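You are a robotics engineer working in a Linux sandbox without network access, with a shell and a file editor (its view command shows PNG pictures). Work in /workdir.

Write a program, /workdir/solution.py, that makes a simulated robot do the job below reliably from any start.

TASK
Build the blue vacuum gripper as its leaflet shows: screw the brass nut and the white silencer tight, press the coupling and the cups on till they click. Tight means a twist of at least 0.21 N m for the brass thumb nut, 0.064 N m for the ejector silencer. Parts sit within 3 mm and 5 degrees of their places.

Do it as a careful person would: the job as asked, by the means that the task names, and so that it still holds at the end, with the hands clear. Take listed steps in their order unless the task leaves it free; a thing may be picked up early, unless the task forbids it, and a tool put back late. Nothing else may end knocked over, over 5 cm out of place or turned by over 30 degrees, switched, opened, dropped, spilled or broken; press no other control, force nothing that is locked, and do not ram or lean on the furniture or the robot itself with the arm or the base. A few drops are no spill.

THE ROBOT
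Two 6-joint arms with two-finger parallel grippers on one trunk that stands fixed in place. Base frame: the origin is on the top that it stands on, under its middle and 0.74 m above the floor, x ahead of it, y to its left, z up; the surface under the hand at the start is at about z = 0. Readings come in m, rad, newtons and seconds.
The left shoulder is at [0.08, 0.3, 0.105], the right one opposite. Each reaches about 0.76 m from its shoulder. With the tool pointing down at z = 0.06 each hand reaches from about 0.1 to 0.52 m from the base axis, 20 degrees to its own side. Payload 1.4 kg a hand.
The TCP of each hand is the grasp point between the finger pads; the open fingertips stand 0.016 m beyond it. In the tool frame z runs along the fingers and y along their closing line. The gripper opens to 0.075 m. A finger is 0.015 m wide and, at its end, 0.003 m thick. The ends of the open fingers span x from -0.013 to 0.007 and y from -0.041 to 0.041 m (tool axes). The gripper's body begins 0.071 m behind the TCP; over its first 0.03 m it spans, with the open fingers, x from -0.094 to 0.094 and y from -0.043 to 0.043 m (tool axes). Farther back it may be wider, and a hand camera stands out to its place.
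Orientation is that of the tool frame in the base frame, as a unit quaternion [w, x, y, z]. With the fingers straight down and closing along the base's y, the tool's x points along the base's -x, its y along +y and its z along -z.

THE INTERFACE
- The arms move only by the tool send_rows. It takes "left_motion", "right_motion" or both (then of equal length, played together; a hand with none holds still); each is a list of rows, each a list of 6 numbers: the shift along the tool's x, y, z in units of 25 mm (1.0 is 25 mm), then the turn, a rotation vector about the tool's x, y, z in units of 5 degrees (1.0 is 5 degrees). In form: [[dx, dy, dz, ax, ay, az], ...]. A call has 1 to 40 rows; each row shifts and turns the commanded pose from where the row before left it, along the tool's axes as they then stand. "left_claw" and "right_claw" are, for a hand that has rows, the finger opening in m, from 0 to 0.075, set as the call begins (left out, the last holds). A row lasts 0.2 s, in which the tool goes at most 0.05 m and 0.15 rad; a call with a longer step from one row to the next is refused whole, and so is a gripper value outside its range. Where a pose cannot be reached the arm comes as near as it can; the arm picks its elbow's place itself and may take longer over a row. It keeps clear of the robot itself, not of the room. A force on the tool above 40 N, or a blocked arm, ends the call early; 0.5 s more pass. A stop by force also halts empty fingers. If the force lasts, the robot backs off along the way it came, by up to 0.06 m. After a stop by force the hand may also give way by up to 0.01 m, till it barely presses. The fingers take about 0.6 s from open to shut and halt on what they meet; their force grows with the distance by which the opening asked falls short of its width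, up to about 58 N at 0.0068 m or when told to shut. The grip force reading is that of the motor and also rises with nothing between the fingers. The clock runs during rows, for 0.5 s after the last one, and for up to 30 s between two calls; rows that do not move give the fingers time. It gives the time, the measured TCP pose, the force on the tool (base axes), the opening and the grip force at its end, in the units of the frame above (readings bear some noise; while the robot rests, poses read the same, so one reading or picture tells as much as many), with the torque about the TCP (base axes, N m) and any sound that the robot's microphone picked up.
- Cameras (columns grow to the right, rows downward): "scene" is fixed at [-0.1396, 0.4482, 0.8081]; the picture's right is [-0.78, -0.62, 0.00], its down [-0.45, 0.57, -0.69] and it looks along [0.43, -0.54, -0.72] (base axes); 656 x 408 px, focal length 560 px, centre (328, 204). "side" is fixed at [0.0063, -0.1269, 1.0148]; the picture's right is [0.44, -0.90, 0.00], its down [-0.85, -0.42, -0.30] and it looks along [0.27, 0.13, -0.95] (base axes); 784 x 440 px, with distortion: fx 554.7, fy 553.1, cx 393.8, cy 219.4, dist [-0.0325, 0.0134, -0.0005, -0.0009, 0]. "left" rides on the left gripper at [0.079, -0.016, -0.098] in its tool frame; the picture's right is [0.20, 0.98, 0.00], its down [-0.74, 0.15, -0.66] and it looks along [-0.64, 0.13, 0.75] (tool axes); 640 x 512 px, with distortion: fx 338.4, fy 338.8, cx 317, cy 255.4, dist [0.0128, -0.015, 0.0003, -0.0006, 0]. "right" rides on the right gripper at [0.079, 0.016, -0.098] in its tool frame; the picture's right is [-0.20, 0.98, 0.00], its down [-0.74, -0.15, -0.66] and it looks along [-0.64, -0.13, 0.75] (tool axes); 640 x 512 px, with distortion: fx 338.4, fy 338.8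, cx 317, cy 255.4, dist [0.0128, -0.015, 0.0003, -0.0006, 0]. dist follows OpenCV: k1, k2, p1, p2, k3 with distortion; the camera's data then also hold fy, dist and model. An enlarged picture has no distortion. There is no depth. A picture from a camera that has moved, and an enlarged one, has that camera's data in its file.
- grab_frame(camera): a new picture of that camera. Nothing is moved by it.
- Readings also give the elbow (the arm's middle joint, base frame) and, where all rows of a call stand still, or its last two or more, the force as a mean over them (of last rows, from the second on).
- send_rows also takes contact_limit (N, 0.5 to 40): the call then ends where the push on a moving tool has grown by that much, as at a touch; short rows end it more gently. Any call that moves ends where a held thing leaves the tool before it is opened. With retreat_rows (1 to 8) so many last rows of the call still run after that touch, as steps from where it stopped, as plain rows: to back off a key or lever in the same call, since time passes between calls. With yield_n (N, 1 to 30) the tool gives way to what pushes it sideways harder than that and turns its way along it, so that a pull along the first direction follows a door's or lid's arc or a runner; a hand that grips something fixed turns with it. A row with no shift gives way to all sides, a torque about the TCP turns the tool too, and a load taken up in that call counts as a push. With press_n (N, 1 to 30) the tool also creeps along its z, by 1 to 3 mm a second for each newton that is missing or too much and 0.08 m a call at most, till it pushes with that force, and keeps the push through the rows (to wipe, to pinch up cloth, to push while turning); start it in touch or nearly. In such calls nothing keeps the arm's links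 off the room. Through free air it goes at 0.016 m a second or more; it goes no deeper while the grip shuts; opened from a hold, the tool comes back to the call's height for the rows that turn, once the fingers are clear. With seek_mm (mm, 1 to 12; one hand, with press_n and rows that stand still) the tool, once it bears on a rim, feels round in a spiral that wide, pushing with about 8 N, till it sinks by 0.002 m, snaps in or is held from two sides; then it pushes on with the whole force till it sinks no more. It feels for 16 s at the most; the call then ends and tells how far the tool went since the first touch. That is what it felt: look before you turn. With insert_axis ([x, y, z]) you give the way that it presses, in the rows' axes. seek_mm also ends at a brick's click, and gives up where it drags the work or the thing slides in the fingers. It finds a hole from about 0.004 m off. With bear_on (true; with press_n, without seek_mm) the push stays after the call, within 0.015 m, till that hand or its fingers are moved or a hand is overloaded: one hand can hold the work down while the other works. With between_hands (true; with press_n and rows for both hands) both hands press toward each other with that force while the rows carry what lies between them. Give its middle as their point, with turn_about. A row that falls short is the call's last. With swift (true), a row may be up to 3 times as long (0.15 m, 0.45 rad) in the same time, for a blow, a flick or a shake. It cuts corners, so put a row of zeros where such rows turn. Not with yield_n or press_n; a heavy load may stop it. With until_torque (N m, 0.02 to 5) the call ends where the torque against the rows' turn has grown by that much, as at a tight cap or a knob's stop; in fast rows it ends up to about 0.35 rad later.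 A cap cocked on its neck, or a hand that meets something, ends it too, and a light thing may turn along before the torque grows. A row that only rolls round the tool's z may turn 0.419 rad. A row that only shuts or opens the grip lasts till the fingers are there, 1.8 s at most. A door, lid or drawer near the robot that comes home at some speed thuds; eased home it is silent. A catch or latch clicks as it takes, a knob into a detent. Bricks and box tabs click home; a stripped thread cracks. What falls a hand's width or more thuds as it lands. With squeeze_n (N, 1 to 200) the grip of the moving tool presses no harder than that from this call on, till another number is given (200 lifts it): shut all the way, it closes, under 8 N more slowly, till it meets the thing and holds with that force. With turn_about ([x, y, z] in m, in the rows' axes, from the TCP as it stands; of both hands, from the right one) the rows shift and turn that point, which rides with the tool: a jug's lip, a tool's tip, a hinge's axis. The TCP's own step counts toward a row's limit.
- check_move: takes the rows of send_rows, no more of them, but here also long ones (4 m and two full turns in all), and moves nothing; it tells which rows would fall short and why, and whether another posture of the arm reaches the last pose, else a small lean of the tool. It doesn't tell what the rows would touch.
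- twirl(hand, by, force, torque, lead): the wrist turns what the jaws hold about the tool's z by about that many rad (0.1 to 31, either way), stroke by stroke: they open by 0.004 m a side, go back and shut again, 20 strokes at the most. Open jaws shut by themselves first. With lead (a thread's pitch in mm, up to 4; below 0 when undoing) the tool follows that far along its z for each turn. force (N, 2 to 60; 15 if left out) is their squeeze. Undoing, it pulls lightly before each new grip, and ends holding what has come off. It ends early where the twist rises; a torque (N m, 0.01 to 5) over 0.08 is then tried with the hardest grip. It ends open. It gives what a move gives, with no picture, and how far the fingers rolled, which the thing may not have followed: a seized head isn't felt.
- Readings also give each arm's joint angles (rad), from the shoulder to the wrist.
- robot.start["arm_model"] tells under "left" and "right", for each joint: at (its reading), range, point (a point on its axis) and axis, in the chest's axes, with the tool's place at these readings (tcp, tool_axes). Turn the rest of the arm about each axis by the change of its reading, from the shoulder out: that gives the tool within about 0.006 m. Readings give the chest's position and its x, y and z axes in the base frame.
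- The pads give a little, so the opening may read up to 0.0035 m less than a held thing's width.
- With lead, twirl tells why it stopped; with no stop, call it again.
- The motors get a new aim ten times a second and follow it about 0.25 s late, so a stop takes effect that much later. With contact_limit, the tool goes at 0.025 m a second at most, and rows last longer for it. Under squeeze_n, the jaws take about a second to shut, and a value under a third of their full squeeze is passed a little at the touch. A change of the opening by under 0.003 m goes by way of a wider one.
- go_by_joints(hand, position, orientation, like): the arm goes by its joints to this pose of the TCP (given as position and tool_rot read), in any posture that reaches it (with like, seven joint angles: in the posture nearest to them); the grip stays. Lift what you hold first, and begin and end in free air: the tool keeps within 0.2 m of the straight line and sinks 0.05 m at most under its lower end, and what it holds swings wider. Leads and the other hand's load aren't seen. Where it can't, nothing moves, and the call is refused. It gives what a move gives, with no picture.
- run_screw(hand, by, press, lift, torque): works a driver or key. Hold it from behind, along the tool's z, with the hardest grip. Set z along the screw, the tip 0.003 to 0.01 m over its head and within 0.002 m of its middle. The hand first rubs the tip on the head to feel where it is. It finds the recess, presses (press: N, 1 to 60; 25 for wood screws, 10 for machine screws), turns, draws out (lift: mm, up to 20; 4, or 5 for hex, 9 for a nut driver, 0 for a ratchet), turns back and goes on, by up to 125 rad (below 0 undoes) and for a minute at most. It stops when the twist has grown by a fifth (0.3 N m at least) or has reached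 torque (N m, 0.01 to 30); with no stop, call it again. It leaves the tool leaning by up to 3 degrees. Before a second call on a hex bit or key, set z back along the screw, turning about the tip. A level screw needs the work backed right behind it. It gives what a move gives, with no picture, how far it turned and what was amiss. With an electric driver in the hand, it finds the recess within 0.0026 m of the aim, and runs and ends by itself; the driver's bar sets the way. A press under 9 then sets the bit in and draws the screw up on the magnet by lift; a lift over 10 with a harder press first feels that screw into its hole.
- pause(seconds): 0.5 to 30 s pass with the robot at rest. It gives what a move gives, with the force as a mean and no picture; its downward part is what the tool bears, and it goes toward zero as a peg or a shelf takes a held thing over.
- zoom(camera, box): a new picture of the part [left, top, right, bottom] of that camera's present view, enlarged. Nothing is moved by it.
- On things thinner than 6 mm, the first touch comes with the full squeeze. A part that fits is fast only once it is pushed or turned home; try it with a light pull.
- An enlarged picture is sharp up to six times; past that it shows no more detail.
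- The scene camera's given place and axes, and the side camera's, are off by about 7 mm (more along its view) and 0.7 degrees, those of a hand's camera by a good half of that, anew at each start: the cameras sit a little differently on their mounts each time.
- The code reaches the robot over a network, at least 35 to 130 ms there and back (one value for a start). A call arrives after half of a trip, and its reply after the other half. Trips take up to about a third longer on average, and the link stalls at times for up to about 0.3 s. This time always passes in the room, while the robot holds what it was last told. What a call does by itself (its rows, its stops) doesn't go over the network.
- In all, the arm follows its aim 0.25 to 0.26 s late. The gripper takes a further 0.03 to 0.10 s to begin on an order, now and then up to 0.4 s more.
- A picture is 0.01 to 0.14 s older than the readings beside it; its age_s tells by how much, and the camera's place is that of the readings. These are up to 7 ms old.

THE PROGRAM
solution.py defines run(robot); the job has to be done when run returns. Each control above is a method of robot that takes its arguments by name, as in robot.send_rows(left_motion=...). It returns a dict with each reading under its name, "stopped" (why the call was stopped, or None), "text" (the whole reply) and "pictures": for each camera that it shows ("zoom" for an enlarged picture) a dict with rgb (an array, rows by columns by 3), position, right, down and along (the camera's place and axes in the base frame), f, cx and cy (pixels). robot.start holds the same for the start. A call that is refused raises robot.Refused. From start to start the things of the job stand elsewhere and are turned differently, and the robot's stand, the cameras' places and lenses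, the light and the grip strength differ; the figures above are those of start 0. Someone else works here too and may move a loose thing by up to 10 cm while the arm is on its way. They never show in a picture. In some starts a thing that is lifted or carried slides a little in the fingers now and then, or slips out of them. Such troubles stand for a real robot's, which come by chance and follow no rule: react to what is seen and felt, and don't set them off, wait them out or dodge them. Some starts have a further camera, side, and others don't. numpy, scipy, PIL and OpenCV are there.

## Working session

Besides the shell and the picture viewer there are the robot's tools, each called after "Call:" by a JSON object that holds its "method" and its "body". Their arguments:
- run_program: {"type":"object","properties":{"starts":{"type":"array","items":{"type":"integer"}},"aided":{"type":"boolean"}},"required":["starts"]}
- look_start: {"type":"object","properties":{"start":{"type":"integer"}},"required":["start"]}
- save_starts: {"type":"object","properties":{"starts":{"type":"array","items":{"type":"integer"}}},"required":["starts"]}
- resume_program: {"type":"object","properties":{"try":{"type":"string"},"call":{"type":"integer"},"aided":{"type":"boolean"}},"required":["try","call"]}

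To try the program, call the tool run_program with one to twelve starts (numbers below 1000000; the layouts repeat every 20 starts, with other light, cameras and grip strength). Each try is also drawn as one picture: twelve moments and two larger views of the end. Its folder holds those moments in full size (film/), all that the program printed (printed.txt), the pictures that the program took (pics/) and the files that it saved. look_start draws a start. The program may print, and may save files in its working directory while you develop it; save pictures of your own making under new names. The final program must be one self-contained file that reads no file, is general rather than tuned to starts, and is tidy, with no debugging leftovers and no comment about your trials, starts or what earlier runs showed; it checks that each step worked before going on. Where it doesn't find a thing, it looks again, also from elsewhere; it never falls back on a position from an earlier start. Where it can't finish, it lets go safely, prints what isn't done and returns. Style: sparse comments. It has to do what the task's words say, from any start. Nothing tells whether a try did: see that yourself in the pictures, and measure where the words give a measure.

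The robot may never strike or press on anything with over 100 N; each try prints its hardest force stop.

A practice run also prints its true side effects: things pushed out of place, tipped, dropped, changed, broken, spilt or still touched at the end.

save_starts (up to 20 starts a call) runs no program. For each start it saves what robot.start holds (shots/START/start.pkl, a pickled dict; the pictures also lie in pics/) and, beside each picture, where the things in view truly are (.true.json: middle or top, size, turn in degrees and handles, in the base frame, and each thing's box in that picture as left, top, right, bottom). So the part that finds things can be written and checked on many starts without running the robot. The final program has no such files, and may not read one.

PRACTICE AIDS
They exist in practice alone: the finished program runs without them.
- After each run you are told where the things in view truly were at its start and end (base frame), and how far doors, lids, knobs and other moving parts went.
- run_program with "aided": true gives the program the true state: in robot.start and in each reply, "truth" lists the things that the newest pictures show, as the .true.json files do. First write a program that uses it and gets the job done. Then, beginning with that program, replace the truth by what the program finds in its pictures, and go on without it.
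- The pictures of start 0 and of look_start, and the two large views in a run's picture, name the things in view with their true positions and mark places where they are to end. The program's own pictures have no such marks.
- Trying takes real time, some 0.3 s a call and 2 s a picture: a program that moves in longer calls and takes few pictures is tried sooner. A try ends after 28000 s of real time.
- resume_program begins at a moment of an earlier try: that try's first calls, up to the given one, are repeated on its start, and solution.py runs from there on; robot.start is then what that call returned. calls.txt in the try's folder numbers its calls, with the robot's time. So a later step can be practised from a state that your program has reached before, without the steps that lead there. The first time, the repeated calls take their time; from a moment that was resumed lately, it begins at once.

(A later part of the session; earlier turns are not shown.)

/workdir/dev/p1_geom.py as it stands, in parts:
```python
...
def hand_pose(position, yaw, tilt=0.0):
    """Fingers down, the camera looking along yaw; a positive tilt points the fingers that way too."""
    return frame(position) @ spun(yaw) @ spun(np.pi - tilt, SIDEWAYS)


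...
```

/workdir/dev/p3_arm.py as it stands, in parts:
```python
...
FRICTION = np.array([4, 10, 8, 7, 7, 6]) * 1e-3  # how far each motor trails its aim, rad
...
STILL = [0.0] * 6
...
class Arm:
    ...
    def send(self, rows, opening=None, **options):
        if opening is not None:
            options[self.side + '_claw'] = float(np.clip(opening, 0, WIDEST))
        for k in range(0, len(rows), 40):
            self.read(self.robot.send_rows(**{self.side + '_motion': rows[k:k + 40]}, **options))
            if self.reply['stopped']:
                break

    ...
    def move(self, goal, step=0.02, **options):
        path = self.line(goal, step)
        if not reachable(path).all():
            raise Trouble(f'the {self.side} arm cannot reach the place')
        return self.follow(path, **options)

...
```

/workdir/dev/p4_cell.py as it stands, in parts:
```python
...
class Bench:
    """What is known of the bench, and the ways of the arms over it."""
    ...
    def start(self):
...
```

View /tmp/v.png

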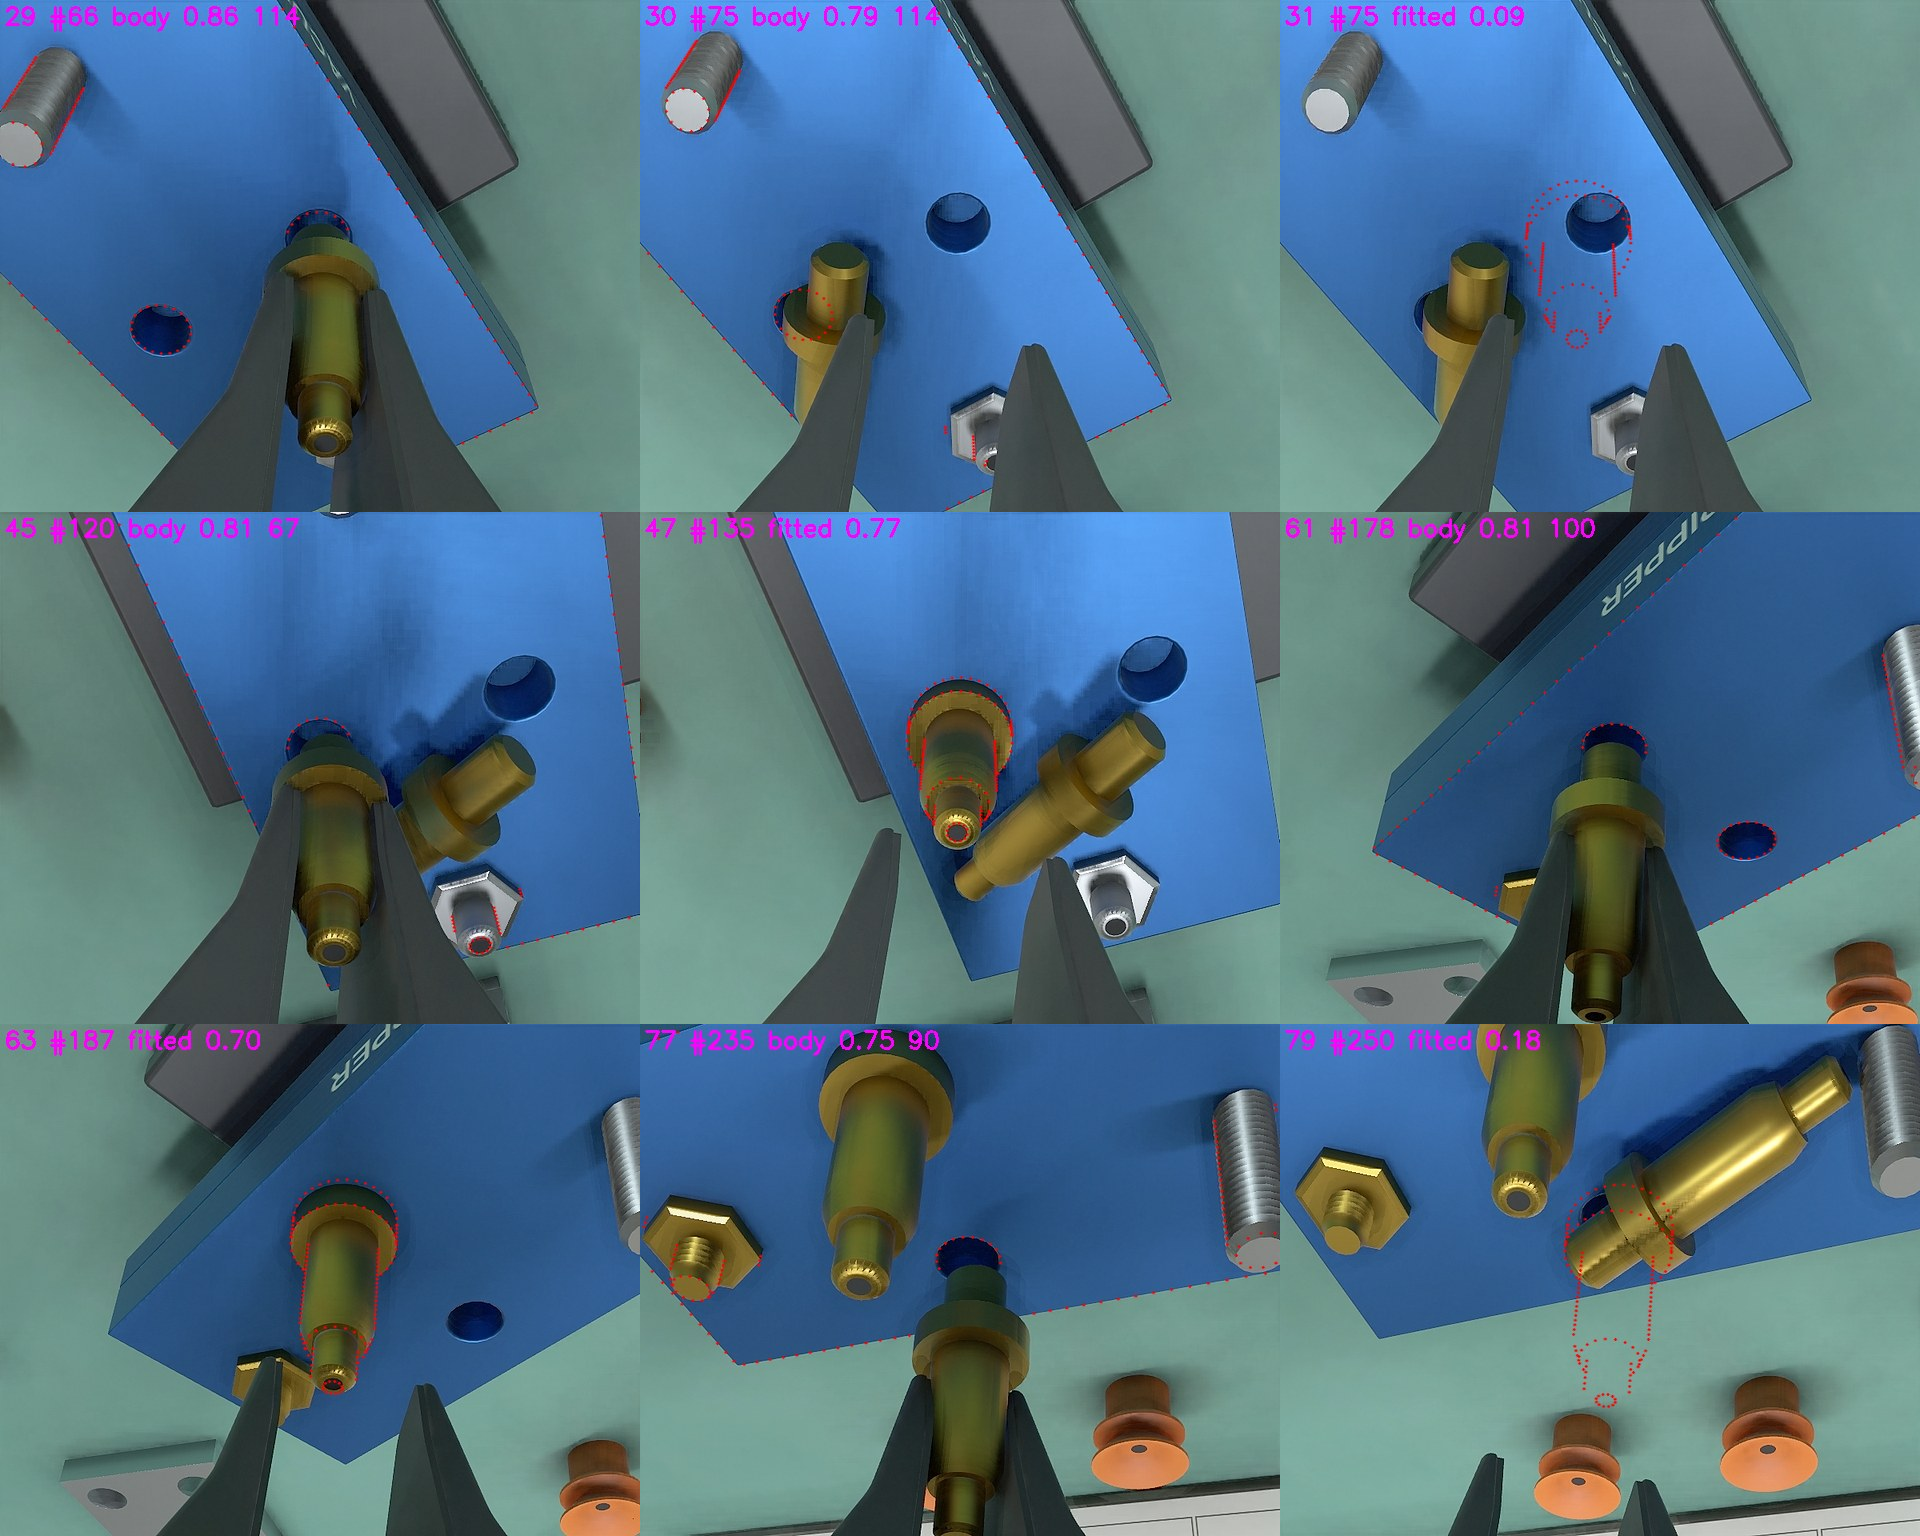

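```bash
cd /workdir; awk '/#59\] align/,/#75\] FITTED/' runs/010_start0/log.txt | cut -c1-170; awk '/#92\] align/,/#131\] push/' runs/010_start0/log.txt | grep -v 'held\|body' | cut -c1-170; sed -n '66,69p' runs/010_start0/texts.txt
```

```text
[136 #59] align stem [-0.8  2.   1.7 19.2  4.2 -0.1] seen-nominal [-0.6 -0.3  0.3]mm
  [138 #60]   moved 1 [ 0.2 -0.2 -1.9  6.5  0.3  2.9] F [ 1.8 -2.8 -0.6] M [0.07 0.   0.03] w 10.8 None
  [138 #61]   moved 1 [ 0.4 -0.7 -0.4 -0.6  1.9  1.1] F [ 3.2 -2.6  0.5] M [ 0.07  0.   -0.02] w 10.8 None
  [139 #62]   moved 1 [-0.   0.6 -0.  -4.6 -2.5 -5.9] F [ 4.9 -4.4  1. ] M [-0.03  0.01  0.  ] w 10.8 None
  [140 #63]   moved 1 [-0.6  0.4  0.3 -0.3 -1.3 -1.7] F [-1.2  0.5 -0.7] M [ 0.   -0.03 -0.03] w 10.8 None
  [141 #64]   moved 1 [-0.6  0.5  0.2 -0.9  0.5 -2. ] F [-3.6  3.  -1.3] M [-0.01 -0.02 -0.02] w 10.8 None
  [142 #65]   moved 1 [ 0.4 -0.3  1.8 -4.  -2.7 -1.7] F [-4.7  4.6 -2.8] M [-0.07 -0.06 -0.04] w 10.8 None
[142 #66] held stem 0.65 39 [-0.1  0.1 34.4]mm [ 0.04  0.   -0.09 -0.77 -0.38 -0.01] axis [27.7 -3.1]
[142 #66] body left 0.86 114 [-0.5 -0.1  0.7 -8.3 11.5 -2.7]
[142 #66] align stem [-0.1 -0.1  1.5 -0.5 -5.9 -0. ] seen-nominal [-0.3 -0.1  0.4]mm
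  [143 #67]   moved 1 [ 0.  -1.9  3.2 -9.6  0.3  0.6] F [-1.2  0.8  0.1] M [0.02 0.   0.06] w 10.8 None
[143 #67] push 8 [ 0.  -1.9 11.2 -9.6  0.3  0.6] F [-1.2  0.8  0.1] None None
[144 #68] push 4 [  0.1  -1.9   9.8 -11.4  -0.4   0.7] F [ 1.5 -1.8  3.6] None None
[146 #69] push 0 [  0.3  -1.8   9.6 -17.2   3.7   3.2] F [ 2.3 -1.9  6.2] None None
[147 #70] push -2 [  0.2  -1.9   9.4 -17.9   5.5   3.1] F [ 3.9 -3.1  8. ] None None
[148 #71] push -4 [  0.2  -2.1   9.4 -20.4   6.6   3. ] F [ 4.3 -2.9  8.8] None None
  [150 #73]   grip 0.0198 200 w 19.7 0.2 F [-2.7  2.1 -0.7]
  [152 #74]   moved 3 [ 2.2 -1.2  3.1 -9.1 -5.8 -1. ] F [-3.2  1.8 -2.5] M [-0.01 -0.1   0.06] w 19.7 None
[152 #75] body left 0.79 114 [ 0.1  0.6  0.3 -4.2  7.7 -0.1]
[152 #75] FITTED stem 2 0.09 [ 3.2 -1.1  0.4  2.4  3.   0. ]
[181 #92] align stem [  1.   -0.5  10.   -3.3 -11.9   0. ] seen-nominal [-0.7  0.2 -1. ]mm
  [183 #93]   moved 2 [ 1.1 -0.4 -1.8  3.9  9.   5.2] F [-0.2 -0.5  2.8] M [0.06 0.03 0.03] w 10.7 None
  [184 #94]   moved 1 [ 0.2 -1.4 -1.9  1.7  7.9  1.3] F [ 4.6 -2.8  3.2] M [ 0.04  0.07 -0.01] w 10.7 None
  [184 #95]   moved 1 [-0.  -1.2 -1.8 -5.2 -1.  -2.5] F [ 4.2 -3.1  2.6] M [ 0.04  0.03 -0.02] w 10.7 None
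  [185 #96]   moved 1 [ 0.4 -0.5 -1.7 -2.5 -1.7 -0.9] F [ 1.4 -0.9 -0.4] M [-0.09  0.02  0.02] w 10.7 None
  [186 #97]   moved 1 [-0.9 -0.6 -1.7  0.9  0.1 -1.8] F [ 0.5  0.  -1. ] M [-0.13 -0.02  0.  ] w 10.7 None
  [187 #98]   moved 1 [-1.9  2.  -1.1  6.4  7.5  0.7] F [-3.6  1.9 -3. ] M [-0.08 -0.02  0.01] w 10.7 None
[187 #99] align stem [-3.6  2.  -1.2  6.   8.2 -0. ] seen-nominal [-0.   0.2 -0.8]mm
  [188 #100]   moved 1 [ 2.5 -1.1  3.  -6.8 -3.8  2.9] F [-7.3  4.1 -2.1] M [-0.03  0.07  0.02] w 10.7 None
  [189 #101]   moved 1 [ 2.3 -0.1 -1.   0.4 -7.2  0.1] F [ 4.7 -3.3  1.2] M [-0.01  0.06 -0.01] w 10.7 None
  [190 #102]   moved 1 [ 0.2  1.  -0.7  5.4  0.5 -0.7] F [ 4.2 -2.2 -0.2] M [-0.02 -0.06 -0.06] w 10.7 None
  [191 #103]   moved 1 [ 0.6 -1.  -0.5 -4.  -7.  -2.8] F [ 7.1 -3.6  1.6] M [ 0.    0.06 -0.06] w 10.7 None
  [191 #104]   moved 1 [-0.3 -0.3 -0.6  1.   2.5  4. ] F [-4.5  2.5 -2. ] M [-0.03 -0.06 -0.03] w 10.7 None
  [192 #105]   moved 1 [ 0.24  0.65 -0.84 -1.32 -0.32  0.56] F [-0.6  0.1 -1.4] M [ 0.01 -0.07  0.05] w 10.7 None
[192 #106] align stem [-0.69  0.85 -1.22 -0.95  0.3   0.01] seen-nominal [ 0.4  0.6 -0.2]mm
  [193 #107]   moved 1 [-0.3 -1.5 -0.2 -4.3  1.1 -3.6] F [-1.8  2.  -0.3] M [ 0.   -0.01  0.  ] w 10.7 None
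  [194 #108]   moved 1 [-0.9  1.5  0.1  5.9  5.5  4.1] F [-2.3  1.  -1.5] M [-0.03  0.03 -0.04] w 10.7 None
  [195 #109]   moved 1 [-0.7  0.3  0.1  0.8  4.2  1.6] F [ 0.4  0.1 -1.2] M [0.03 0.01 0.01] w 10.7 None
  [196 #110]   moved 1 [-0.4  0.6  0.2  1.1  3.1 -2.8] F [-1.6  0.6 -1.4] M [ 0.01 -0.01  0.02] w 10.7 None
  [196 #111]   moved 1 [0.3 1.  0.4 0.9 3.1 2.2] F [-0.1  0.7  0. ] M [ 0.03  0.08 -0.03] w 10.7 None
  [197 #112]   moved 1 [  2.7  -2.6   0.6  -9.2 -17.4  -3.1] F [ 5.3 -3.1  1.3] M [-0.04  0.08 -0.05] w 10.7 None
[197 #113] align stem [  3.3  -1.1   1.   -5.9 -19.1   0. ] seen-nominal [-0.3 -0.1 -0.5]mm
  [199 #114]   moved 1 [ 2.  -1.2  2.5 -9.7 -6.1  2.3] F [-8.1  5.5 -2.6] M [-0.02 -0.06 -0.01] w 10.7 None
  [200 #115]   moved 1 [ 0.6 -1.5  2.2 -3.3 -2.7  0.5] F [-3.   1.6 -0.5] M [-0.05 -0.03  0.01] w 10.7 None
  [200 #116]   moved 1 [ 0.2 -0.5  0.6  1.  -2.1  0.4] F [ 2.8 -1.3 -0.1] M [-0.01  0.05  0.02] w 10.7 None
  [201 #117]   moved 1 [ 0.2 -0.3 -0.7 -2.3  1.   2.8] F [ 3.2 -1.3  0.1] M [ 0.02  0.02 -0.03] w 10.7 None
  [202 #118]   moved 1 [ 0.9  0.5 -0.5  0.8 -2.5 -0.8] F [-0.3  0.7 -0.7] M [-0.02 -0.01  0.01] w 10.7 None
  [203 #119]   moved 1 [-0.9  0.2  1.4  1.4  2.7 -5. ] F [-2.8  2.  -2.1] M [ 0.03 -0.06 -0.04] w 10.7 None
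[203 #120] align stem [-1.1  0.8  1.5  1.1  3.3 -0. ] seen-nominal [-0.7 -0.2 -0.5]mm
  [204 #121]   moved 1 [ 0.2 -0.9 -0.2 -2.5  1.2  1.3] F [ 2.  -0.5  1.2] M [0.04 0.08 0.01] w 10.7 None
  [205 #122]   moved 1 [ 0.7  0.3 -1.   3.3  0.9  2.4] F [-2.8  2.1 -2.2] M [-0.04 -0.02  0.07] w 10.7 None
  [205 #123]   moved 1 [ 0.6  0.4 -0.7  0.2  4.1 -1.7] F [-1.5  1.6 -2.7] M [-0.01 -0.06  0.01] w 10.7 None
  [206 #124]   moved 1 [ 0.6  0.  -0.7  0.5  1.8 -2.2] F [ 1.1  0.1 -1.1] M [-0.02  0.03  0.  ] w 10.7 None
  [207 #125]   moved 1 [-0.3  0.5 -1.2  4.9  1.9  7.2] F [ 7.  -4.6  2.2] M [ 0.04  0.05 -0.06] w 10.7 None
  [208 #126]   moved 1 [ 0.4 -0.9 -0.6 -4.2 -0.4  2.5] F [ 1.3 -0.3 -1.3] M [0.05 0.01 0.03] w 10.7 None
  [209 #127]   moved 1 [ 0.6 -1.8  3.7 -8.3 -7.7 -0.4] F [ 2.8 -2.   2.6] M [0.01 0.02 0.03] w 10.7 None
[209 #127] push 8 [ 0.6 -1.8 11.7 -8.3 -7.7 -0.4] F [ 2.8 -2.   2.6] None None
[210 #128] push 4 [  0.5  -1.7  11.5 -13.4 -10.6  -2.1] F [ 4.5 -3.3  4.2] None None
[211 #129] push 0 [  0.4  -1.7  11.4 -14.3 -13.3  -2. ] F [ 5.6 -3.8  6.5] None None
[212 #130] push -2 [  0.2  -1.3  11.1 -19.3 -20.6   0. ] F [ 4.3 -2.6  5.8] None None
[213 #131] push -4 [  0.4  -1.1  11.  -21.6 -24.3  -4.3] F [ 4.7 -3.1  6.8] None None
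#66 zoom {'camera': 'left', 'box': [205.07777628438936, 105.26348559619427, 442.35530275843547, 295.0855067754312]} 2.70 times; it has an f, cx and cy of its own
#67 send_rows {'left_motion': 2} left joints allow a turn about the tool's z of: [3.665, -0.524]
#68 send_rows {'left_motion': 3} left joints allow a turn about the tool's z of: [3.665, -0.524]
#69 send_rows {'left_motion': 3} left joints allow a turn about the tool's z of: [3.665, -0.524]
```

```bash
cd /workdir; cat dev/build.py; cat > dev/x1.py <<'E'


def run(robot):
    import pickle
    bench = Bench(robot)
    rng = np.random.default_rng(1)
    data = []
    for arm in bench.arms[:1]:
        arm.move(hand_pose([0.3, -0.2 * arm.inward, 0.13], 0.5 * arm.inward), step=0.03)
        def go(aim, n, wait, tag):
            last = arm.aim
            rows = arm.rows(list(np.linspace(last, aim, n + 1)[1:])) + [STILL] * wait
            arm.send(rows); arm.aim = aim
            r = {k: v for k, v in arm.reply.items() if k != 'pictures'}
            data.append(dict(side=arm.side, tag=tag, n=n, wait=wait, aim=aim, motor=arm.motor, r=r))
        base = arm.aim.copy()
        for k in list(range(0, 10)) + list(range(10, -14, -1)) + list(range(-14, 12)):
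            go(base + k * 1.6e-3 * np.array([0.7, 1, -1, 1, 1, 1]), 1, 0, 'ramp')
        for n, wait in ((1, 0), (4, 0), (2, 3)):
            for k in range(25):
                go(base + rng.uniform(-1, 1, 6) * FRICTION * 2.5, n, wait, 'rand')
        pickle.dump((data, dict(robot.start['arm_model']), robot.start['chest position']), open('data.pkl', 'wb'))
    print(arm.reply['text'])
    print([k for k in arm.reply])
E
python dev/build.py dev/x1.py
```

```text
import sys,re
parts=['p1_geom','p2_vision','p3_arm','p4_cell']+[a for a in sys.argv[1:] if a!='final'] 
if len(parts)==4: parts.append('p5_job')
s=''.join(open(f'/workdir/dev/{p}.py').read() for p in parts)
if 'final' in sys.argv: s=''.join(l for l in s.splitlines(True) if not l.rstrip().endswith('#D'))
else: s+=open('/workdir/dev/debug.py').read()
compile(s,'solution.py','exec')
open('/workdir/solution.py','w').write(s); print(len(s.splitlines()),'lines')Traceback (most recent call last):
  File "/workdir/dev/build.py", line 4, in <module>
    s=''.join(open(f'/workdir/dev/{p}.py').read() for p in parts)
  File "/workdir/dev/build.py", line 4, in <genexpr>
    s=''.join(open(f'/workdir/dev/{p}.py').read() for p in parts)
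              ~~~~^^^^^^^^^^^^^^^^^^^^^^^^
FileNotFoundError: [Errno 2] No such file or directory: '/workdir/dev/dev/x1.py.py'
```

Call:
{"method": "run_program", "body": {"starts": [0,1]}}

```text
start 0: the program ran to its end; ended at 307 s after 217 calls; force stops 0; side effects: none; picture: runs/011_start0/film.png
truly, at the start (base frame, m): cup stem middle [0.329, 0.22, 0.024], turned -32.0 degrees; cup stem middle [0.233, 0.092, 0.024], turned 35.0 degrees; cup stem middle [0.248, 0.187, 0.024], turned -68.0 degrees; cup stem middle [0.238, 0.01, 0.024], turned 177.0 degrees; clamp plate middle [0.411, -0.278, 0.005], turned -31.0 degrees; brass thumb nut middle [0.128, 0.021, 0.008], turned 23.0 degrees; ejector silencer middle [0.252, -0.095, 0.015], turned -82.0 degrees; hose coupling middle [0.294, -0.238, 0.012], turned 178.0 degrees; suction cup middle [0.437, -0.023, 0.012], turned 27.0 degrees; suction cup middle [0.463, -0.087, 0.012], turned 170.0 degrees; suction cup middle [0.154, -0.104, 0.012], turned 117.0 degrees; suction cup middle [0.466, -0.143, 0.012], turned -65.0 degrees; blue pump head middle [0.36, 0.32, 0.013], turned -90.0 degrees; inlet filter middle [0.465, 0.33, 0.02], turned -90.0 degrees; valve plate middle [0.36, 0.408, 0.005], turned -90.0 degrees; pump diaphragm middle [0.468, 0.405, 0.007], turned -90.0 degrees
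truly, at the end (base frame, m): cup stem middle [0.323, -0.01, 0.056], turned 28.0 degrees; cup stem middle [0.323, -0.1, 0.056], turned 19.0 degrees; cup stem middle [0.247, 0.187, 0.024], turned -63.0 degrees; cup stem middle [0.359, -0.004, 0.063], turned -54.0 degrees; clamp plate middle [0.411, -0.278, 0.005], turned -31.0 degrees; brass thumb nut middle [0.128, 0.021, 0.008], turned 23.0 degrees; ejector silencer middle [0.252, -0.095, 0.015], turned -82.0 degrees; hose coupling middle [0.294, -0.238, 0.012], turned 178.0 degrees; suction cup middle [0.437, -0.023, 0.012], turned 27.0 degrees; suction cup middle [0.463, -0.087, 0.012], turned 170.0 degrees; suction cup middle [0.154, -0.104, 0.012], turned 117.0 degrees; suction cup middle [0.466, -0.143, 0.012], turned -65.0 degrees; stem rack middle [0.38, 0.135, 0.009], turned -90.0 degrees; blue pump head middle [0.36, 0.32, 0.013], turned -90.0 degrees; green lens middle [0.17, -0.455, 0.028], turned -90.0 degrees; black thumb nut middle [0.235, 0.408, 0.008], turned -90.0 degrees
True
Traceback (most recent call last):
  File "solution.py", line 1489, in run
    try: _run(Spy(robot))
         ~~~~^^^^^^^^^^^^
  File "solution.py", line 1449, in run
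    job.fit_part(name)
    ~~~~~~~~~~~~^^^^^^
  File "solution.py", line 1408, in fit_part
    self.pick(thing, plan)
    ~~~~~~~~~^^^^^^^^^^^^^
  File "solution.py", line 1328, in pick
    raise Trouble(f'the fingers missed the {thing.name}')
<run_path>.Trouble: the fingers missed the stem

start 1: the program ran to its end; ended at 146 s after 100 calls; force stops 0; side effects: none; picture: runs/011_start1/film.png
truly, at the start (base frame, m): cup stem middle [0.205, -0.112, 0.024], turned 174.0 degrees; cup stem middle [0.436, -0.037, 0.024], turned -81.0 degrees; cup stem middle [0.208, -0.061, 0.024], turned 56.0 degrees; cup stem middle [0.257, -0.055, 0.024], turned 90.0 degrees; clamp plate middle [0.379, -0.27, 0.005], turned 1.0 degrees; brass thumb nut middle [0.339, -0.192, 0.008], turned -87.0 degrees; ejector silencer middle [0.127, 0.049, 0.015], turned 127.0 degrees; hose coupling middle [0.449, 0.016, 0.012], turned -44.0 degrees; suction cup middle [0.199, 0.045, 0.012], turned -56.0 degrees; suction cup middle [0.315, 0.243, 0.012], turned 94.0 degrees; suction cup middle [0.346, -0.342, 0.012], turned -74.0 degrees; suction cup middle [0.307, 0.076, 0.012], turned -100.0 degrees; blue pump head middle [0.36, 0.32, 0.013], turned -90.0 degrees; inlet filter middle [0.465, 0.33, 0.02], turned -90.0 degrees; valve plate middle [0.36, 0.408, 0.005], turned -90.0 degrees; pump diaphragm middle [0.468, 0.405, 0.007], turned -90.0 degrees
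truly, at the end (base frame, m): cup stem middle [0.205, -0.112, 0.024], turned 174.0 degrees; cup stem middle [0.323, -0.1, 0.056], turned -169.0 degrees; cup stem middle [0.208, -0.061, 0.024], turned 56.0 degrees; cup stem middle [0.257, -0.055, 0.024], turned 90.0 degrees; clamp plate middle [0.379, -0.27, 0.005], turned 1.0 degrees; brass thumb nut middle [0.339, -0.192, 0.008], turned -87.0 degrees; ejector silencer middle [0.127, 0.049, 0.015], turned 127.0 degrees; hose coupling middle [0.449, 0.016, 0.012], turned -44.0 degrees; suction cup middle [0.199, 0.045, 0.012], turned -56.0 degrees; suction cup middle [0.315, 0.243, 0.012], turned 94.0 degrees; suction cup middle [0.346, -0.342, 0.012], turned -74.0 degrees; suction cup middle [0.307, 0.076, 0.012], turned -100.0 degrees; gripper body middle [0.34, -0.055, 0.035], turned -90.0 degrees; black thumb nut middle [0.235, 0.408, 0.008], turned -90.0 degrees; black thumb nut middle [0.235, 0.465, 0.008], turned -90.0 degrees; blue pump head middle [0.36, 0.32, 0.013], turned -90.0 degrees
True
Traceback (most recent call last):
  File "solution.py", line 1489, in run
    try: _run(Spy(robot))
         ~~~~^^^^^^^^^^^^
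  File "solution.py", line 1449, in run
    job.fit_part(name)
    ~~~~~~~~~~~~^^^^^^
  File "solution.py", line 1408, in fit_part
    self.pick(thing, plan)
    ~~~~~~~~~^^^^^^^^^^^^^
  File "solution.py", line 1328, in pick
    raise Trouble(f'the fingers missed the {thing.name}')
<run_path>.Trouble: the fingers missed the stem
```

```bash
cd /workdir; python dev/build.py x1; for s in 0 1; do grep -B7 -m1 Traceback runs/011_start$s/log.txt | cut -c1-170; done; grep -h FITTED runs/011*/log.txt; python - <<'E'
import json,glob
for s in (0,3):
  f=sorted(glob.glob(f'/workdir/shots/{s}/pics/*scene*.true.json'))[0]
  d=json.load(open(f))
  L=d if isinstance(d,list) else [v for v in d.values() if isinstance(v,list)][0]
  for t in L:
    if 'body' in t['name'] or (s==3 and 'stem' in t['name']): print(t)
E
```

```text
1250 lines
  [300 #212]   moved 4 [ 1.9 -1.8  1.4  0.3 -1.8 -0.7] F [0.7 1.2 1.5] M [-0.02  0.07 -0.05] w 26 None
  [301 #213]   moved 1 [ 0.2 -0.4 -0.8 -0.   2.9 -4.9] F [ 2.5 -2.   1.5] M [0.03 0.09 0.02] w 26 None
[301 #214] part stem 0.67 106 [252.7 184.2   1.5]mm [ 0.6 -0.8 -0.  -1.9 -3.4 -0. ] axis [-14.3   4.1]
[301 #214] in tool [ -1.1   0.7  -0.6  -7.8 -17.6  -4. ]
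  [304 #215]   grip 0 25 w 16.6 23.1 F [ 1.5 -1.3  0.5]
  [306 #216]   grip 0.026 200 w 25.7 0.1 F [ 1.6 -1.3  0.3]
  [307 #217]   moved 3 [ 0.7  2.1 -0.3 -3.4 -3.   6.1] F [-1.5 -1.2 -2.3] M [ 0.   -0.07  0.05] w 25.7 None
[307 #217] Traceback (most recent call last):
  [140 #95]   moved 1 [ 0.   0.8 -0.1  1.4  0.2 -7.5] F [ 0.1 -0.1 -1.3] M [ 0.02 -0.04 -0.04] w 26.1 None
  [141 #96]   moved 1 [-0.6  0.4  0.   2.4  1.   2.9] F [4.3 5.7 0.3] M [ 0.    0.02 -0.07] w 26.1 None
[141 #97] part stem 0.57 85 [258.6 -51.1   1.3]mm [-1.   0.4  0.5  4.3  5.6 -0. ] axis [  8.4 -10.7]
[141 #97] in tool [-0.7  1.  -0.8 -8.6 -7.5  1.9]
  [144 #98]   grip 0 25 w 16.6 23.1 F [ 2.   2.  -0.1]
  [145 #99]   grip 0.026 200 w 25.5 0 F [ 1.1  1.5 -0.4]
  [146 #100]   moved 2 [ 1.8  1.3  0.2  7.9 -6.7  2.8] F [-1.2 -1.3 -2.2] M [0.09 0.01 0.01] w 25.5 None
[146 #100] Traceback (most recent call last):
[158 #86] FITTED stem 2 0.77 [  0.2  -0.   -1.6 -11.   -4.   -0.2]
[230 #151] FITTED stem 0 0.38 [ 1.4  3.3  3.1 -6.1  1.8 -0.1]
[288 #205] FITTED stem 3 0.76 [-0.3 -0.1 -0.8 -2.2 -5.8 -0. ]
[120 #83] FITTED stem 3 0.78 [  0.2   0.4  -1.4  -0.8 -10.1   0. ]
{'name': 'cup stem', 'centre': [0.13, -0.19, 0.024], 'size': [0.018, 0.018, 0.047], 'yaw': -62.0, 'tilt': 0, 'foot_top_z': [0.0, 0.047], 'box': [409, 249, 419, 270]}
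{'name': 'cup stem', 'centre': [0.032, -0.147, 0.008], 'size': [0.018, 0.018, 0.047], 'yaw': 58.0, 'tilt': 99, 'foot_top_z': [-0.006, 0.022], 'box': [436, 296, 449, 319]}
{'name': 'cup stem', 'centre': [0.432, 0.094, 0.024], 'size': [0.018, 0.018, 0.047], 'yaw': -82.0, 'tilt': 0, 'foot_top_z': [0.0, 0.047], 'box': [188, 241, 198, 262]}
{'name': 'cup stem', 'centre': [0.103, 0.02, 0.024], 'size': [0.018, 0.018, 0.047], 'yaw': 150.0, 'tilt': 0, 'foot_top_z': [0.0, 0.047], 'box': [338, 319, 349, 342]}
```

Call:
{"method": "run_program", "body": {"starts": [0,1]}}

```text
start 0: the program ran to its end; ended at 140 s after 136 calls; force stops 0; side effects: none; picture: runs/012_start0/film.png
truly, at the start (base frame, m): cup stem middle [0.329, 0.22, 0.024], turned -32.0 degrees; cup stem middle [0.233, 0.092, 0.024], turned 35.0 degrees; cup stem middle [0.248, 0.187, 0.024], turned -68.0 degrees; cup stem middle [0.238, 0.01, 0.024], turned 177.0 degrees; clamp plate middle [0.411, -0.278, 0.005], turned -31.0 degrees; brass thumb nut middle [0.128, 0.021, 0.008], turned 23.0 degrees; ejector silencer middle [0.252, -0.095, 0.015], turned -82.0 degrees; hose coupling middle [0.294, -0.238, 0.012], turned 178.0 degrees; suction cup middle [0.437, -0.023, 0.012], turned 27.0 degrees; suction cup middle [0.463, -0.087, 0.012], turned 170.0 degrees; suction cup middle [0.154, -0.104, 0.012], turned 117.0 degrees; suction cup middle [0.466, -0.143, 0.012], turned -65.0 degrees; blue pump head middle [0.36, 0.32, 0.013], turned -90.0 degrees; inlet filter middle [0.465, 0.33, 0.02], turned -90.0 degrees; valve plate middle [0.36, 0.408, 0.005], turned -90.0 degrees; pump diaphragm middle [0.468, 0.405, 0.007], turned -90.0 degrees
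truly, at the end (base frame, m): cup stem middle [0.329, 0.22, 0.024], turned -32.0 degrees; cup stem middle [0.233, 0.092, 0.024], turned 35.0 degrees; cup stem middle [0.248, 0.187, 0.024], turned -68.0 degrees; cup stem middle [0.238, 0.01, 0.024], turned 177.0 degrees; clamp plate middle [0.411, -0.278, 0.005], turned -31.0 degrees; brass thumb nut middle [0.128, 0.021, 0.008], turned 23.0 degrees; ejector silencer middle [0.252, -0.095, 0.015], turned -82.0 degrees; hose coupling middle [0.294, -0.238, 0.012], turned 178.0 degrees; suction cup middle [0.437, -0.023, 0.012], turned 27.0 degrees; suction cup middle [0.463, -0.087, 0.012], turned 170.0 degrees; suction cup middle [0.154, -0.104, 0.012], turned 117.0 degrees; suction cup middle [0.466, -0.143, 0.012], turned -65.0 degrees; blue pump head middle [0.36, 0.32, 0.013], turned -90.0 degrees; inlet filter middle [0.465, 0.33, 0.02], turned -90.0 degrees; valve plate middle [0.36, 0.408, 0.005], turned -90.0 degrees; pump diaphragm middle [0.468, 0.405, 0.007], turned -90.0 degrees
t: 139.9
left_position: [0.3927, 0.295, 0.1161]
left_tool_rot: [-0.016, -0.001, 1.0, -0.004]
left_contact_force: [-0.2, 0.5, 0.6]
left_mean force: [-0.01, -0.16, -0.35]
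left_moment: [0.0, -0.02, 0.02]
left_grip_width: 0.075
left_finger_force: 0.1
left_joint angles: [0.009, 0.438, 0.0, 1.328, 1.405, 1.562, 0.01]
left_elbow: [0.1945, 0.2989, 0.3442]
right_position: [0.2986, -0.2034, 0.1266]
right_tool_rot: [0.003, -0.255, 0.967, -0.007]
right_contact_force: [-1.6, 0.2, -1.1]
right_mean force: [-0.52, -0.42, -0.5]
right_moment: [0.06, -0.03, -0.06]
right_grip_width: 0.075
right_finger_force: 0.0
right_joint angles: [0.412, 0.106, 0.0, 1.707, 1.325, 1.585, -0.105]
right_elbow: [0.1039, -0.2816, 0.3699]
right joints allow a turn about the tool's z of: [2.269, -1.92]
chest position: [0.0001, 0.0001, 0.1049]
chest axes: [[1.0, 0.0, 0.0], [0.0, 1.0, 0.0], [0.0, 0.0, 1.0]]
['stopped', 'text', 't', 'left_position', 'left_tool_rot', 'left_contact_force', 'left_mean force', 'left_moment', 'left_grip_width', 'left_finger_force', 'left_joint angles', 'left_elbow', 'right_position', 'right_tool_rot', 'right_contact_force', 'right_mean force', 'right_moment', 'right_grip_width', 'right_finger_force', 'right_joint angles', 'right_elbow', "right joints allow a turn about the tool's z of", 'chest position', 'chest axes', 'pictures']

start 1: the program ran to its end; ended at 140 s after 136 calls; force stops 0; side effects: none; picture: runs/012_start1/film.png
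truly, at the start (base frame, m): cup stem middle [0.205, -0.112, 0.024], turned 174.0 degrees; cup stem middle [0.436, -0.037, 0.024], turned -81.0 degrees; cup stem middle [0.208, -0.061, 0.024], turned 56.0 degrees; cup stem middle [0.257, -0.055, 0.024], turned 90.0 degrees; clamp plate middle [0.379, -0.27, 0.005], turned 1.0 degrees; brass thumb nut middle [0.339, -0.192, 0.008], turned -87.0 degrees; ejector silencer middle [0.127, 0.049, 0.015], turned 127.0 degrees; hose coupling middle [0.449, 0.016, 0.012], turned -44.0 degrees; suction cup middle [0.199, 0.045, 0.012], turned -56.0 degrees; suction cup middle [0.315, 0.243, 0.012], turned 94.0 degrees; suction cup middle [0.346, -0.342, 0.012], turned -74.0 degrees; suction cup middle [0.307, 0.076, 0.012], turned -100.0 degrees; blue pump head middle [0.36, 0.32, 0.013], turned -90.0 degrees; inlet filter middle [0.465, 0.33, 0.02], turned -90.0 degrees; valve plate middle [0.36, 0.408, 0.005], turned -90.0 degrees; pump diaphragm middle [0.468, 0.405, 0.007], turned -90.0 degrees
truly, at the end (base frame, m): cup stem middle [0.205, -0.112, 0.024], turned 174.0 degrees; cup stem middle [0.436, -0.037, 0.024], turned -81.0 degrees; cup stem middle [0.208, -0.061, 0.024], turned 56.0 degrees; cup stem middle [0.257, -0.055, 0.024], turned 90.0 degrees; clamp plate middle [0.379, -0.27, 0.005], turned 1.0 degrees; brass thumb nut middle [0.339, -0.192, 0.008], turned -87.0 degrees; ejector silencer middle [0.127, 0.049, 0.015], turned 127.0 degrees; hose coupling middle [0.449, 0.016, 0.012], turned -44.0 degrees; suction cup middle [0.199, 0.045, 0.012], turned -56.0 degrees; suction cup middle [0.315, 0.243, 0.012], turned 94.0 degrees; suction cup middle [0.346, -0.342, 0.012], turned -74.0 degrees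; suction cup middle [0.307, 0.076, 0.012], turned -100.0 degrees; blue pump head middle [0.36, 0.32, 0.013], turned -90.0 degrees; inlet filter middle [0.465, 0.33, 0.02], turned -90.0 degrees; valve plate middle [0.36, 0.408, 0.005], turned -90.0 degrees; pump diaphragm middle [0.468, 0.405, 0.007], turned -90.0 degrees
t: 139.7
left_position: [0.398, 0.2942, 0.1162]
left_tool_rot: [-0.003, -0.002, 1.0, -0.006]
left_contact_force: [-0.3, -0.6, -0.4]
left_mean force: [0.07, 0.08, 0.34]
left_moment: [-0.01, 0.0, -0.01]
left_grip_width: 0.075
left_finger_force: 0.1
left_joint angles: [0.01, 0.438, 0.0, 1.325, 1.386, 1.559, 0.012]
left_elbow: [0.193, 0.2976, 0.3408]
right_position: [0.2996, -0.2029, 0.1285]
right_tool_rot: [0.003, -0.256, 0.967, -0.007]
right_contact_force: [0.4, 0.1, -1.0]
right_mean force: [0.67, -0.19, -0.05]
right_moment: [0.05, -0.03, -0.02]
right_grip_width: 0.0749
right_finger_force: 0.1
right_joint angles: [0.414, 0.11, 0.0, 1.695, 1.332, 1.587, -0.106]
right_elbow: [0.1049, -0.2801, 0.3677]
right joints allow a turn about the tool's z of: [2.269, -1.92]
chest position: [0.0, -0.0, 0.1049]
chest axes: [[1.0, 0.0, 0.0], [0.0, 1.0, 0.0], [0.0, 0.0, 1.0]]
['stopped', 'text', 't', 'left_position', 'left_tool_rot', 'left_contact_force', 'left_mean force', 'left_moment', 'left_grip_width', 'left_finger_force', 'left_joint angles', 'left_elbow', 'right_position', 'right_tool_rot', 'right_contact_force', 'right_mean force', 'right_moment', 'right_grip_width', 'right_finger_force', 'right_joint angles', 'right_elbow', "right joints allow a turn about the tool's z of", 'chest position', 'chest axes', 'pictures']
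```

```bash
cd /workdir; cat > /tmp/a1.py <<'E'
import pickle,numpy as np,sys
np.set_printoptions(precision=1,suppress=True,linewidth=220)
for s in (0,1):
    data,_,_=pickle.load(open(f'/workdir/runs/012_start{s}/data.pkl','rb'))
    b=data[0]['aim']; m0=data[0]['motor']
    R=[d for d in data if d['tag']=='ramp']
    print('start',s)
    for d in R[::3] if s==0 else R[::6]:
        print((d['aim']-b)*1e3,(d['aim']-d['motor'])*1e3,d['r']['right_contact_force'],d['r']['right_moment'])
    Q=[d for d in data if d['tag']=='rand']
    for k0 in (0,25,50):
        print('n',Q[k0]['n'],Q[k0]['wait'])
        for j in range(6):
            out=[]
            for k in range(k0+1,k0+25):
                mv=Q[k]['motor'][j]-Q[k-1]['motor'][j]; e=Q[k]['aim'][j]-Q[k]['motor'][j]
                out.append((mv,e))
            out=np.array(out)*1e3
            p=out[out[:,0]>1.5]; n=out[out[:,0]<-1.5]; z=out[np.abs(out[:,0])<=1.5]
            print(' j',j,'pos',p[:,1].mean().round(1),p[:,1].std().round(1),'neg',n[:,1].mean().round(1),n[:,1].std().round(1),'stuck',np.sort(z[:,1]))
E
python /tmp/a1.py
```

```text
start 0
[0. 0. 0. 0. 0. 0.] [ 11.4  -2.8   2.3 -10.9   6.6   2.3] [2.1, -0.1, 1.1] [0.01, 0.03, -0.02]
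[ 3.4  4.8 -4.8  4.8  4.8  4.8] [ 5.8  3.  -3.6 -4.8  7.1  4.4] [-1.3, -2.0, -1.0] [0.1, 0.01, 0.03]
[ 6.7  9.6 -9.6  9.6  9.6  9.6] [ 6.8  6.9 -7.2 -0.9  7.9  9.3] [-1.0, -0.6, -1.3] [0.05, 0.06, 0.07]
[ 10.1  14.4 -14.4  14.4  14.4  14.4] [  7.5  12.1 -13.8   4.7   8.8   7. ] [1.6, -0.3, 0.6] [0.07, 0.04, 0.07]
[  9.   12.8 -12.8  12.8  12.8  12.8] [  5.2   9.4 -10.5   2.8   9.2   6.2] [1.4, 0.0, 1.3] [-0.02, 0.09, -0.02]
[ 5.6  8.  -8.   8.   8.   8. ] [ 2.4  4.7 -5.8 -2.   4.4  0. ] [0.2, -0.2, 1.8] [-0.02, 0.02, 0.02]
[ 2.2  3.2 -3.2  3.2  3.2  3.2] [ 3.1 -1.6  1.2 -9.2  1.9 -2.7] [-1.1, -0.5, 0.2] [-0.01, 0.02, 0.01]
[-1.1 -1.6  1.6 -1.6 -1.6 -1.6] [-0.7 -4.3  0.4 -4.5 -3.9 -4. ] [5.0, 2.1, 2.4] [-0.03, 0.04, -0.05]
[-4.5 -6.4  6.4 -6.4 -6.4 -6.4] [-3.8 -9.8  5.2 -8.5 -8.7 -8.6] [3.2, 1.8, 1.7] [-0.05, 0.03, -0.02]
[ -7.8 -11.2  11.2 -11.2 -11.2 -11.2] [ -5.4 -14.    8.3 -11.4  -7.5  -5.3] [3.2, 1.4, -0.5] [-0.06, 0.06, -0.02]
[-11.2 -16.   16.  -16.  -16.  -16. ] [ -8.5 -18.6  12.9 -16.2 -12.3  -9.8] [2.0, 1.0, 0.7] [-0.02, 0.05, -0.05]
[-14.6 -20.8  20.8 -20.8 -20.8 -20.8] [ -4.7 -13.    8.  -12.2  -8.4  -5.6] [1.3, 1.1, 0.0] [-0.07, 0.05, -0.06]
[-13.4 -19.2  19.2 -19.2 -19.2 -19.2] [ -2.2 -11.4   6.3 -10.5  -6.7  -4.6] [1.6, 1.6, 0.4] [-0.04, 0.03, -0.04]
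[-10.1 -14.4  14.4 -14.4 -14.4 -14.4] [-0.3 -4.7  0.4 -4.9 -4.2 -1.1] [1.9, 1.2, 0.4] [-0.03, -0.01, -0.03]
[-6.7 -9.6  9.6 -9.6 -9.6 -9.6] [ 2.2 -0.1 -4.1 -0.1  0.6  4.7] [0.8, 0.2, -0.1] [-0.01, 0.01, 0.0]
[-3.4 -4.8  4.8 -4.8 -4.8 -4.8] [ 2.4  2.4 -6.5  2.   1.7  8.8] [-0.9, -0.9, -0.8] [0.02, 0.0, -0.02]
[0. 0. 0. 0. 0. 0.] [  2.6   7.2 -10.6   5.8   4.4   6.1] [-2.6, -1.8, -0.7] [0.05, 0.01, 0.04]
[ 3.4  4.8 -4.8  4.8  4.8  4.8] [  1.2  11.3 -12.9  10.1   4.9   2.3] [-1.3, -2.0, -1.3] [0.03, 0.01, 0.02]
[ 6.7  9.6 -9.6  9.6  9.6  9.6] [  1.8  10.6 -14.5  12.3   4.4   6.3] [-3.8, -2.2, -1.8] [0.04, -0.02, 0.03]
[ 10.1  14.4 -14.4  14.4  14.4  14.4] [  5.6   8.9 -15.7  13.3   6.2   5.2] [-4.0, -3.2, -2.0] [0.07, -0.03, 0.09]
n 1 0
 j 0 pos 5.3 3.4 neg 1.1 4.0 stuck [0.4 3.7 4.5]
 j 1 pos 13.9 3.6 neg -7.5 4.0 stuck [-8.5 -6.1  1.6  5.   7.   8.2  9.3  9.5]
 j 2 pos -1.2 4.1 neg -12.5 4.9 stuck [-19.6 -14.7 -13.3  -9.8  -9.6  -6.   -3.4  -2.4  -2.3   0. ]
 j 3 pos 9.2 7.9 neg -0.8 8.6 stuck [-1.3 -0.7  6.1  7.8  9.8 10.3 14.3]
 j 4 pos 4.1 1.5 neg -4.0 3.1 stuck [1.1 4.8 5.6 5.7]
 j 5 pos 5.8 3.1 neg -1.2 4.2 stuck [-13.7  -1.2  -1.1  -1.    0.1   0.5   1.6   4.4   5.3   6.9]
n 4 0
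 j 0 pos 2.6 4.5 neg -2.5 2.3 stuck [-5.5 -3.5 -2.1 -1.  -0.6]
 j 1 pos 10.6 3.8 neg -8.2 5.6 stuck [-14.7  -5.9   2.4   7.5]
 j 2 pos 1.9 4.4 neg -8.6 5.2 stuck [-17.5 -10.4  -7.6  -4.3  -4.3  -4.1   1. ]
 j 3 pos 9.0 1.8 neg -4.5 8.3 stuck [-6.1 -5.3 -3.2 -2.   1.6  2.2  2.8  2.9  4.2  4.6  6.9 12.2]
 j 4 pos 5.4 4.4 neg -5.5 2.6 stuck [-6.  -3.8  1.1  3.9  4.8]
 j 5 pos 1.8 6.5 neg -7.2 4.2 stuck [-7.3 -6.8 -3.9 -2.4  0.6  3.2  3.2  3.3  6.3]
n 2 3
 j 0 pos 2.1 2.4 neg -3.8 2.4 stuck [-6.  -5.3 -4.9 -3.  -2.1 -1.3  2.4]
 j 1 pos 11.4 3.9 neg -3.8 5.5 stuck [-5.8 -4.2 -4.2 -2.1  1.9  3.5  4.4]
 j 2 pos 0.6 4.7 neg -9.7 4.0 stuck [-13.5 -11.2  -4.1  -3.4   1.5   5.5   8.3]
 j 3 pos 7.8 4.4 neg -6.3 5.5 stuck [-0.4 -0.4  1.7  7.1  8.8]
 j 4 pos 6.9 2.8 neg -7.8 2.3 stuck [-9.8 -9.5 -6.3 -3.7 -2.7 -0.3  0.1  2.8  3.9  6.1]
 j 5 pos 0.6 5.0 neg -8.6 3.9 stuck [-6.1 -5.2 -3.2 -2.1 -1.2  1.   1.7  2.1]
start 1
[0. 0. 0. 0. 0. 0.] [-4.8 -5.8 -8.3  0.7  6.9 -7.7] [2.2, 0.5, -0.1] [0.02, 0.06, -0.02]
[ 6.7  9.6 -9.6  9.6  9.6  9.6] [  2.6   5.2 -13.2   6.8   7.9   0.7] [-0.8, -0.4, -0.8] [0.02, -0.02, 0.01]
[  9.   12.8 -12.8  12.8  12.8  12.8] [ 3.6  4.1 -9.5  8.7  6.9  4.6] [-2.8, -0.7, -1.3] [0.03, -0.04, 0.02]
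[ 2.2  3.2 -3.2  3.2  3.2  3.2] [ 0.4 -4.7  2.1 -1.1  0.9 -5.3] [3.0, 1.8, 0.6] [-0.04, 0.0, -0.04]
[-4.5 -6.4  6.4 -6.4 -6.4 -6.4] [ -3.9 -14.2  11.1  -9.4  -4.8 -10.5] [1.8, 1.2, 0.9] [-0.05, 0.03, -0.06]
[-11.2 -16.   16.  -16.  -16.  -16. ] [ -3.8 -20.   17.3 -14.5  -9.   -5.2] [3.1, 1.2, 1.1] [-0.06, 0.03, -0.03]
[-13.4 -19.2  19.2 -19.2 -19.2 -19.2] [ 0.  -9.6  5.4 -7.2 -5.3 -2.3] [1.0, -0.3, 0.1] [0.0, 0.01, -0.03]
[-6.7 -9.6  9.6 -9.6 -9.6 -9.6] [ 5.2 -1.  -3.   0.3  4.5  5.7] [-0.4, 0.5, -0.6] [-0.01, -0.04, -0.01]
[0. 0. 0. 0. 0. 0.] [  5.8   7.8 -10.5   7.4   6.1   7.4] [-1.1, -1.4, -1.6] [0.04, -0.03, 0.05]
[ 6.7  9.6 -9.6  9.6  9.6  9.6] [ 6.5  7.2 -7.   8.8  8.3  8.6] [-1.1, -1.4, -1.5] [0.07, -0.04, 0.01]
n 1 0
 j 0 pos 4.9 3.0 neg 0.3 2.7 stuck [-5.2 -2.5 -2.4  3.2  3.3  4.2  4.9]
 j 1 pos 5.9 9.2 neg -10.6 8.4 stuck [-10.1  -9.5  -0.2   2.5   5.3  16.1]
 j 2 pos 2.8 4.6 neg -5.2 5.6 stuck [-17.   -9.1  -4.5  -1.5   1.4   2.    4.3   5.2]
 j 3 pos 2.7 1.5 neg -5.9 4.4 stuck [-14.6  -8.4  -5.1  -3.5  -1.1  -0.6  -0.    2.7   3.3   9.6]
 j 4 pos 5.4 2.3 neg -3.0 2.9 stuck [4.9 7.5]
 j 5 pos 4.6 3.2 neg -1.9 5.2 stuck [-9.9 -4.7 -3.8 -2.6  3.5]
n 4 0
 j 0 pos 2.6 2.2 neg -2.1 2.7 stuck [-1.9 -1.8 -0.4 -0.1  1.6  2.7]
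 j 1 pos 6.6 3.4 neg -14.5 2.8 stuck [-14.7 -13.9  -7.7  -6.3   2.7   5.9   7.4]
 j 2 pos 7.3 4.4 neg -4.5 3.4 stuck [-8.8 -1.  -0.9  2.2  3.5  6.4  7.2]
 j 3 pos 1.0 5.9 neg -9.5 4.9 stuck [-10.1  -7.5  -4.7  -2.1  -2.   -0.2   0.    1.2   5.1   8.2]
 j 4 pos 4.7 2.5 neg -4.5 3.2 stuck [-4.6 -4.  -2.4  3.3 11.1]
 j 5 pos 4.7 2.4 neg -4.0 1.4 stuck [-6.7 -5.2 -3.7 -2.5  2.2  3.3  5.5 13.6]
n 2 3
 j 0 pos 3.8 2.3 neg -0.6 2.0 stuck [-3.8 -1.8 -0.4 -0.2  0.2  0.4]
 j 1 pos 7.0 8.1 neg -10.1 4.7 stuck [-14.9 -13.2 -10.8  -9.6  -9.2  -7.   -4.2  -4.   -1.5  -1.   -0.9   0.2   3.8   7.1]
 j 2 pos 2.1 6.5 neg -6.1 2.8 stuck [-8.2 -5.9  0.2  1.2  3.2  8.1 10.1]
 j 3 pos 0.9 3.2 neg -7.9 2.5 stuck [-13.2  -3.1   5.4   8.5]
 j 4 pos 6.0 2.4 neg -4.8 1.8 stuck [-6.2 -1.5 -0.7  5.4  6.2]
 j 5 pos 4.5 3.3 neg -5.9 3.6 stuck [-7.7 -5.  -5.  -4.5  1.5  3.   3.4  4.9]
```

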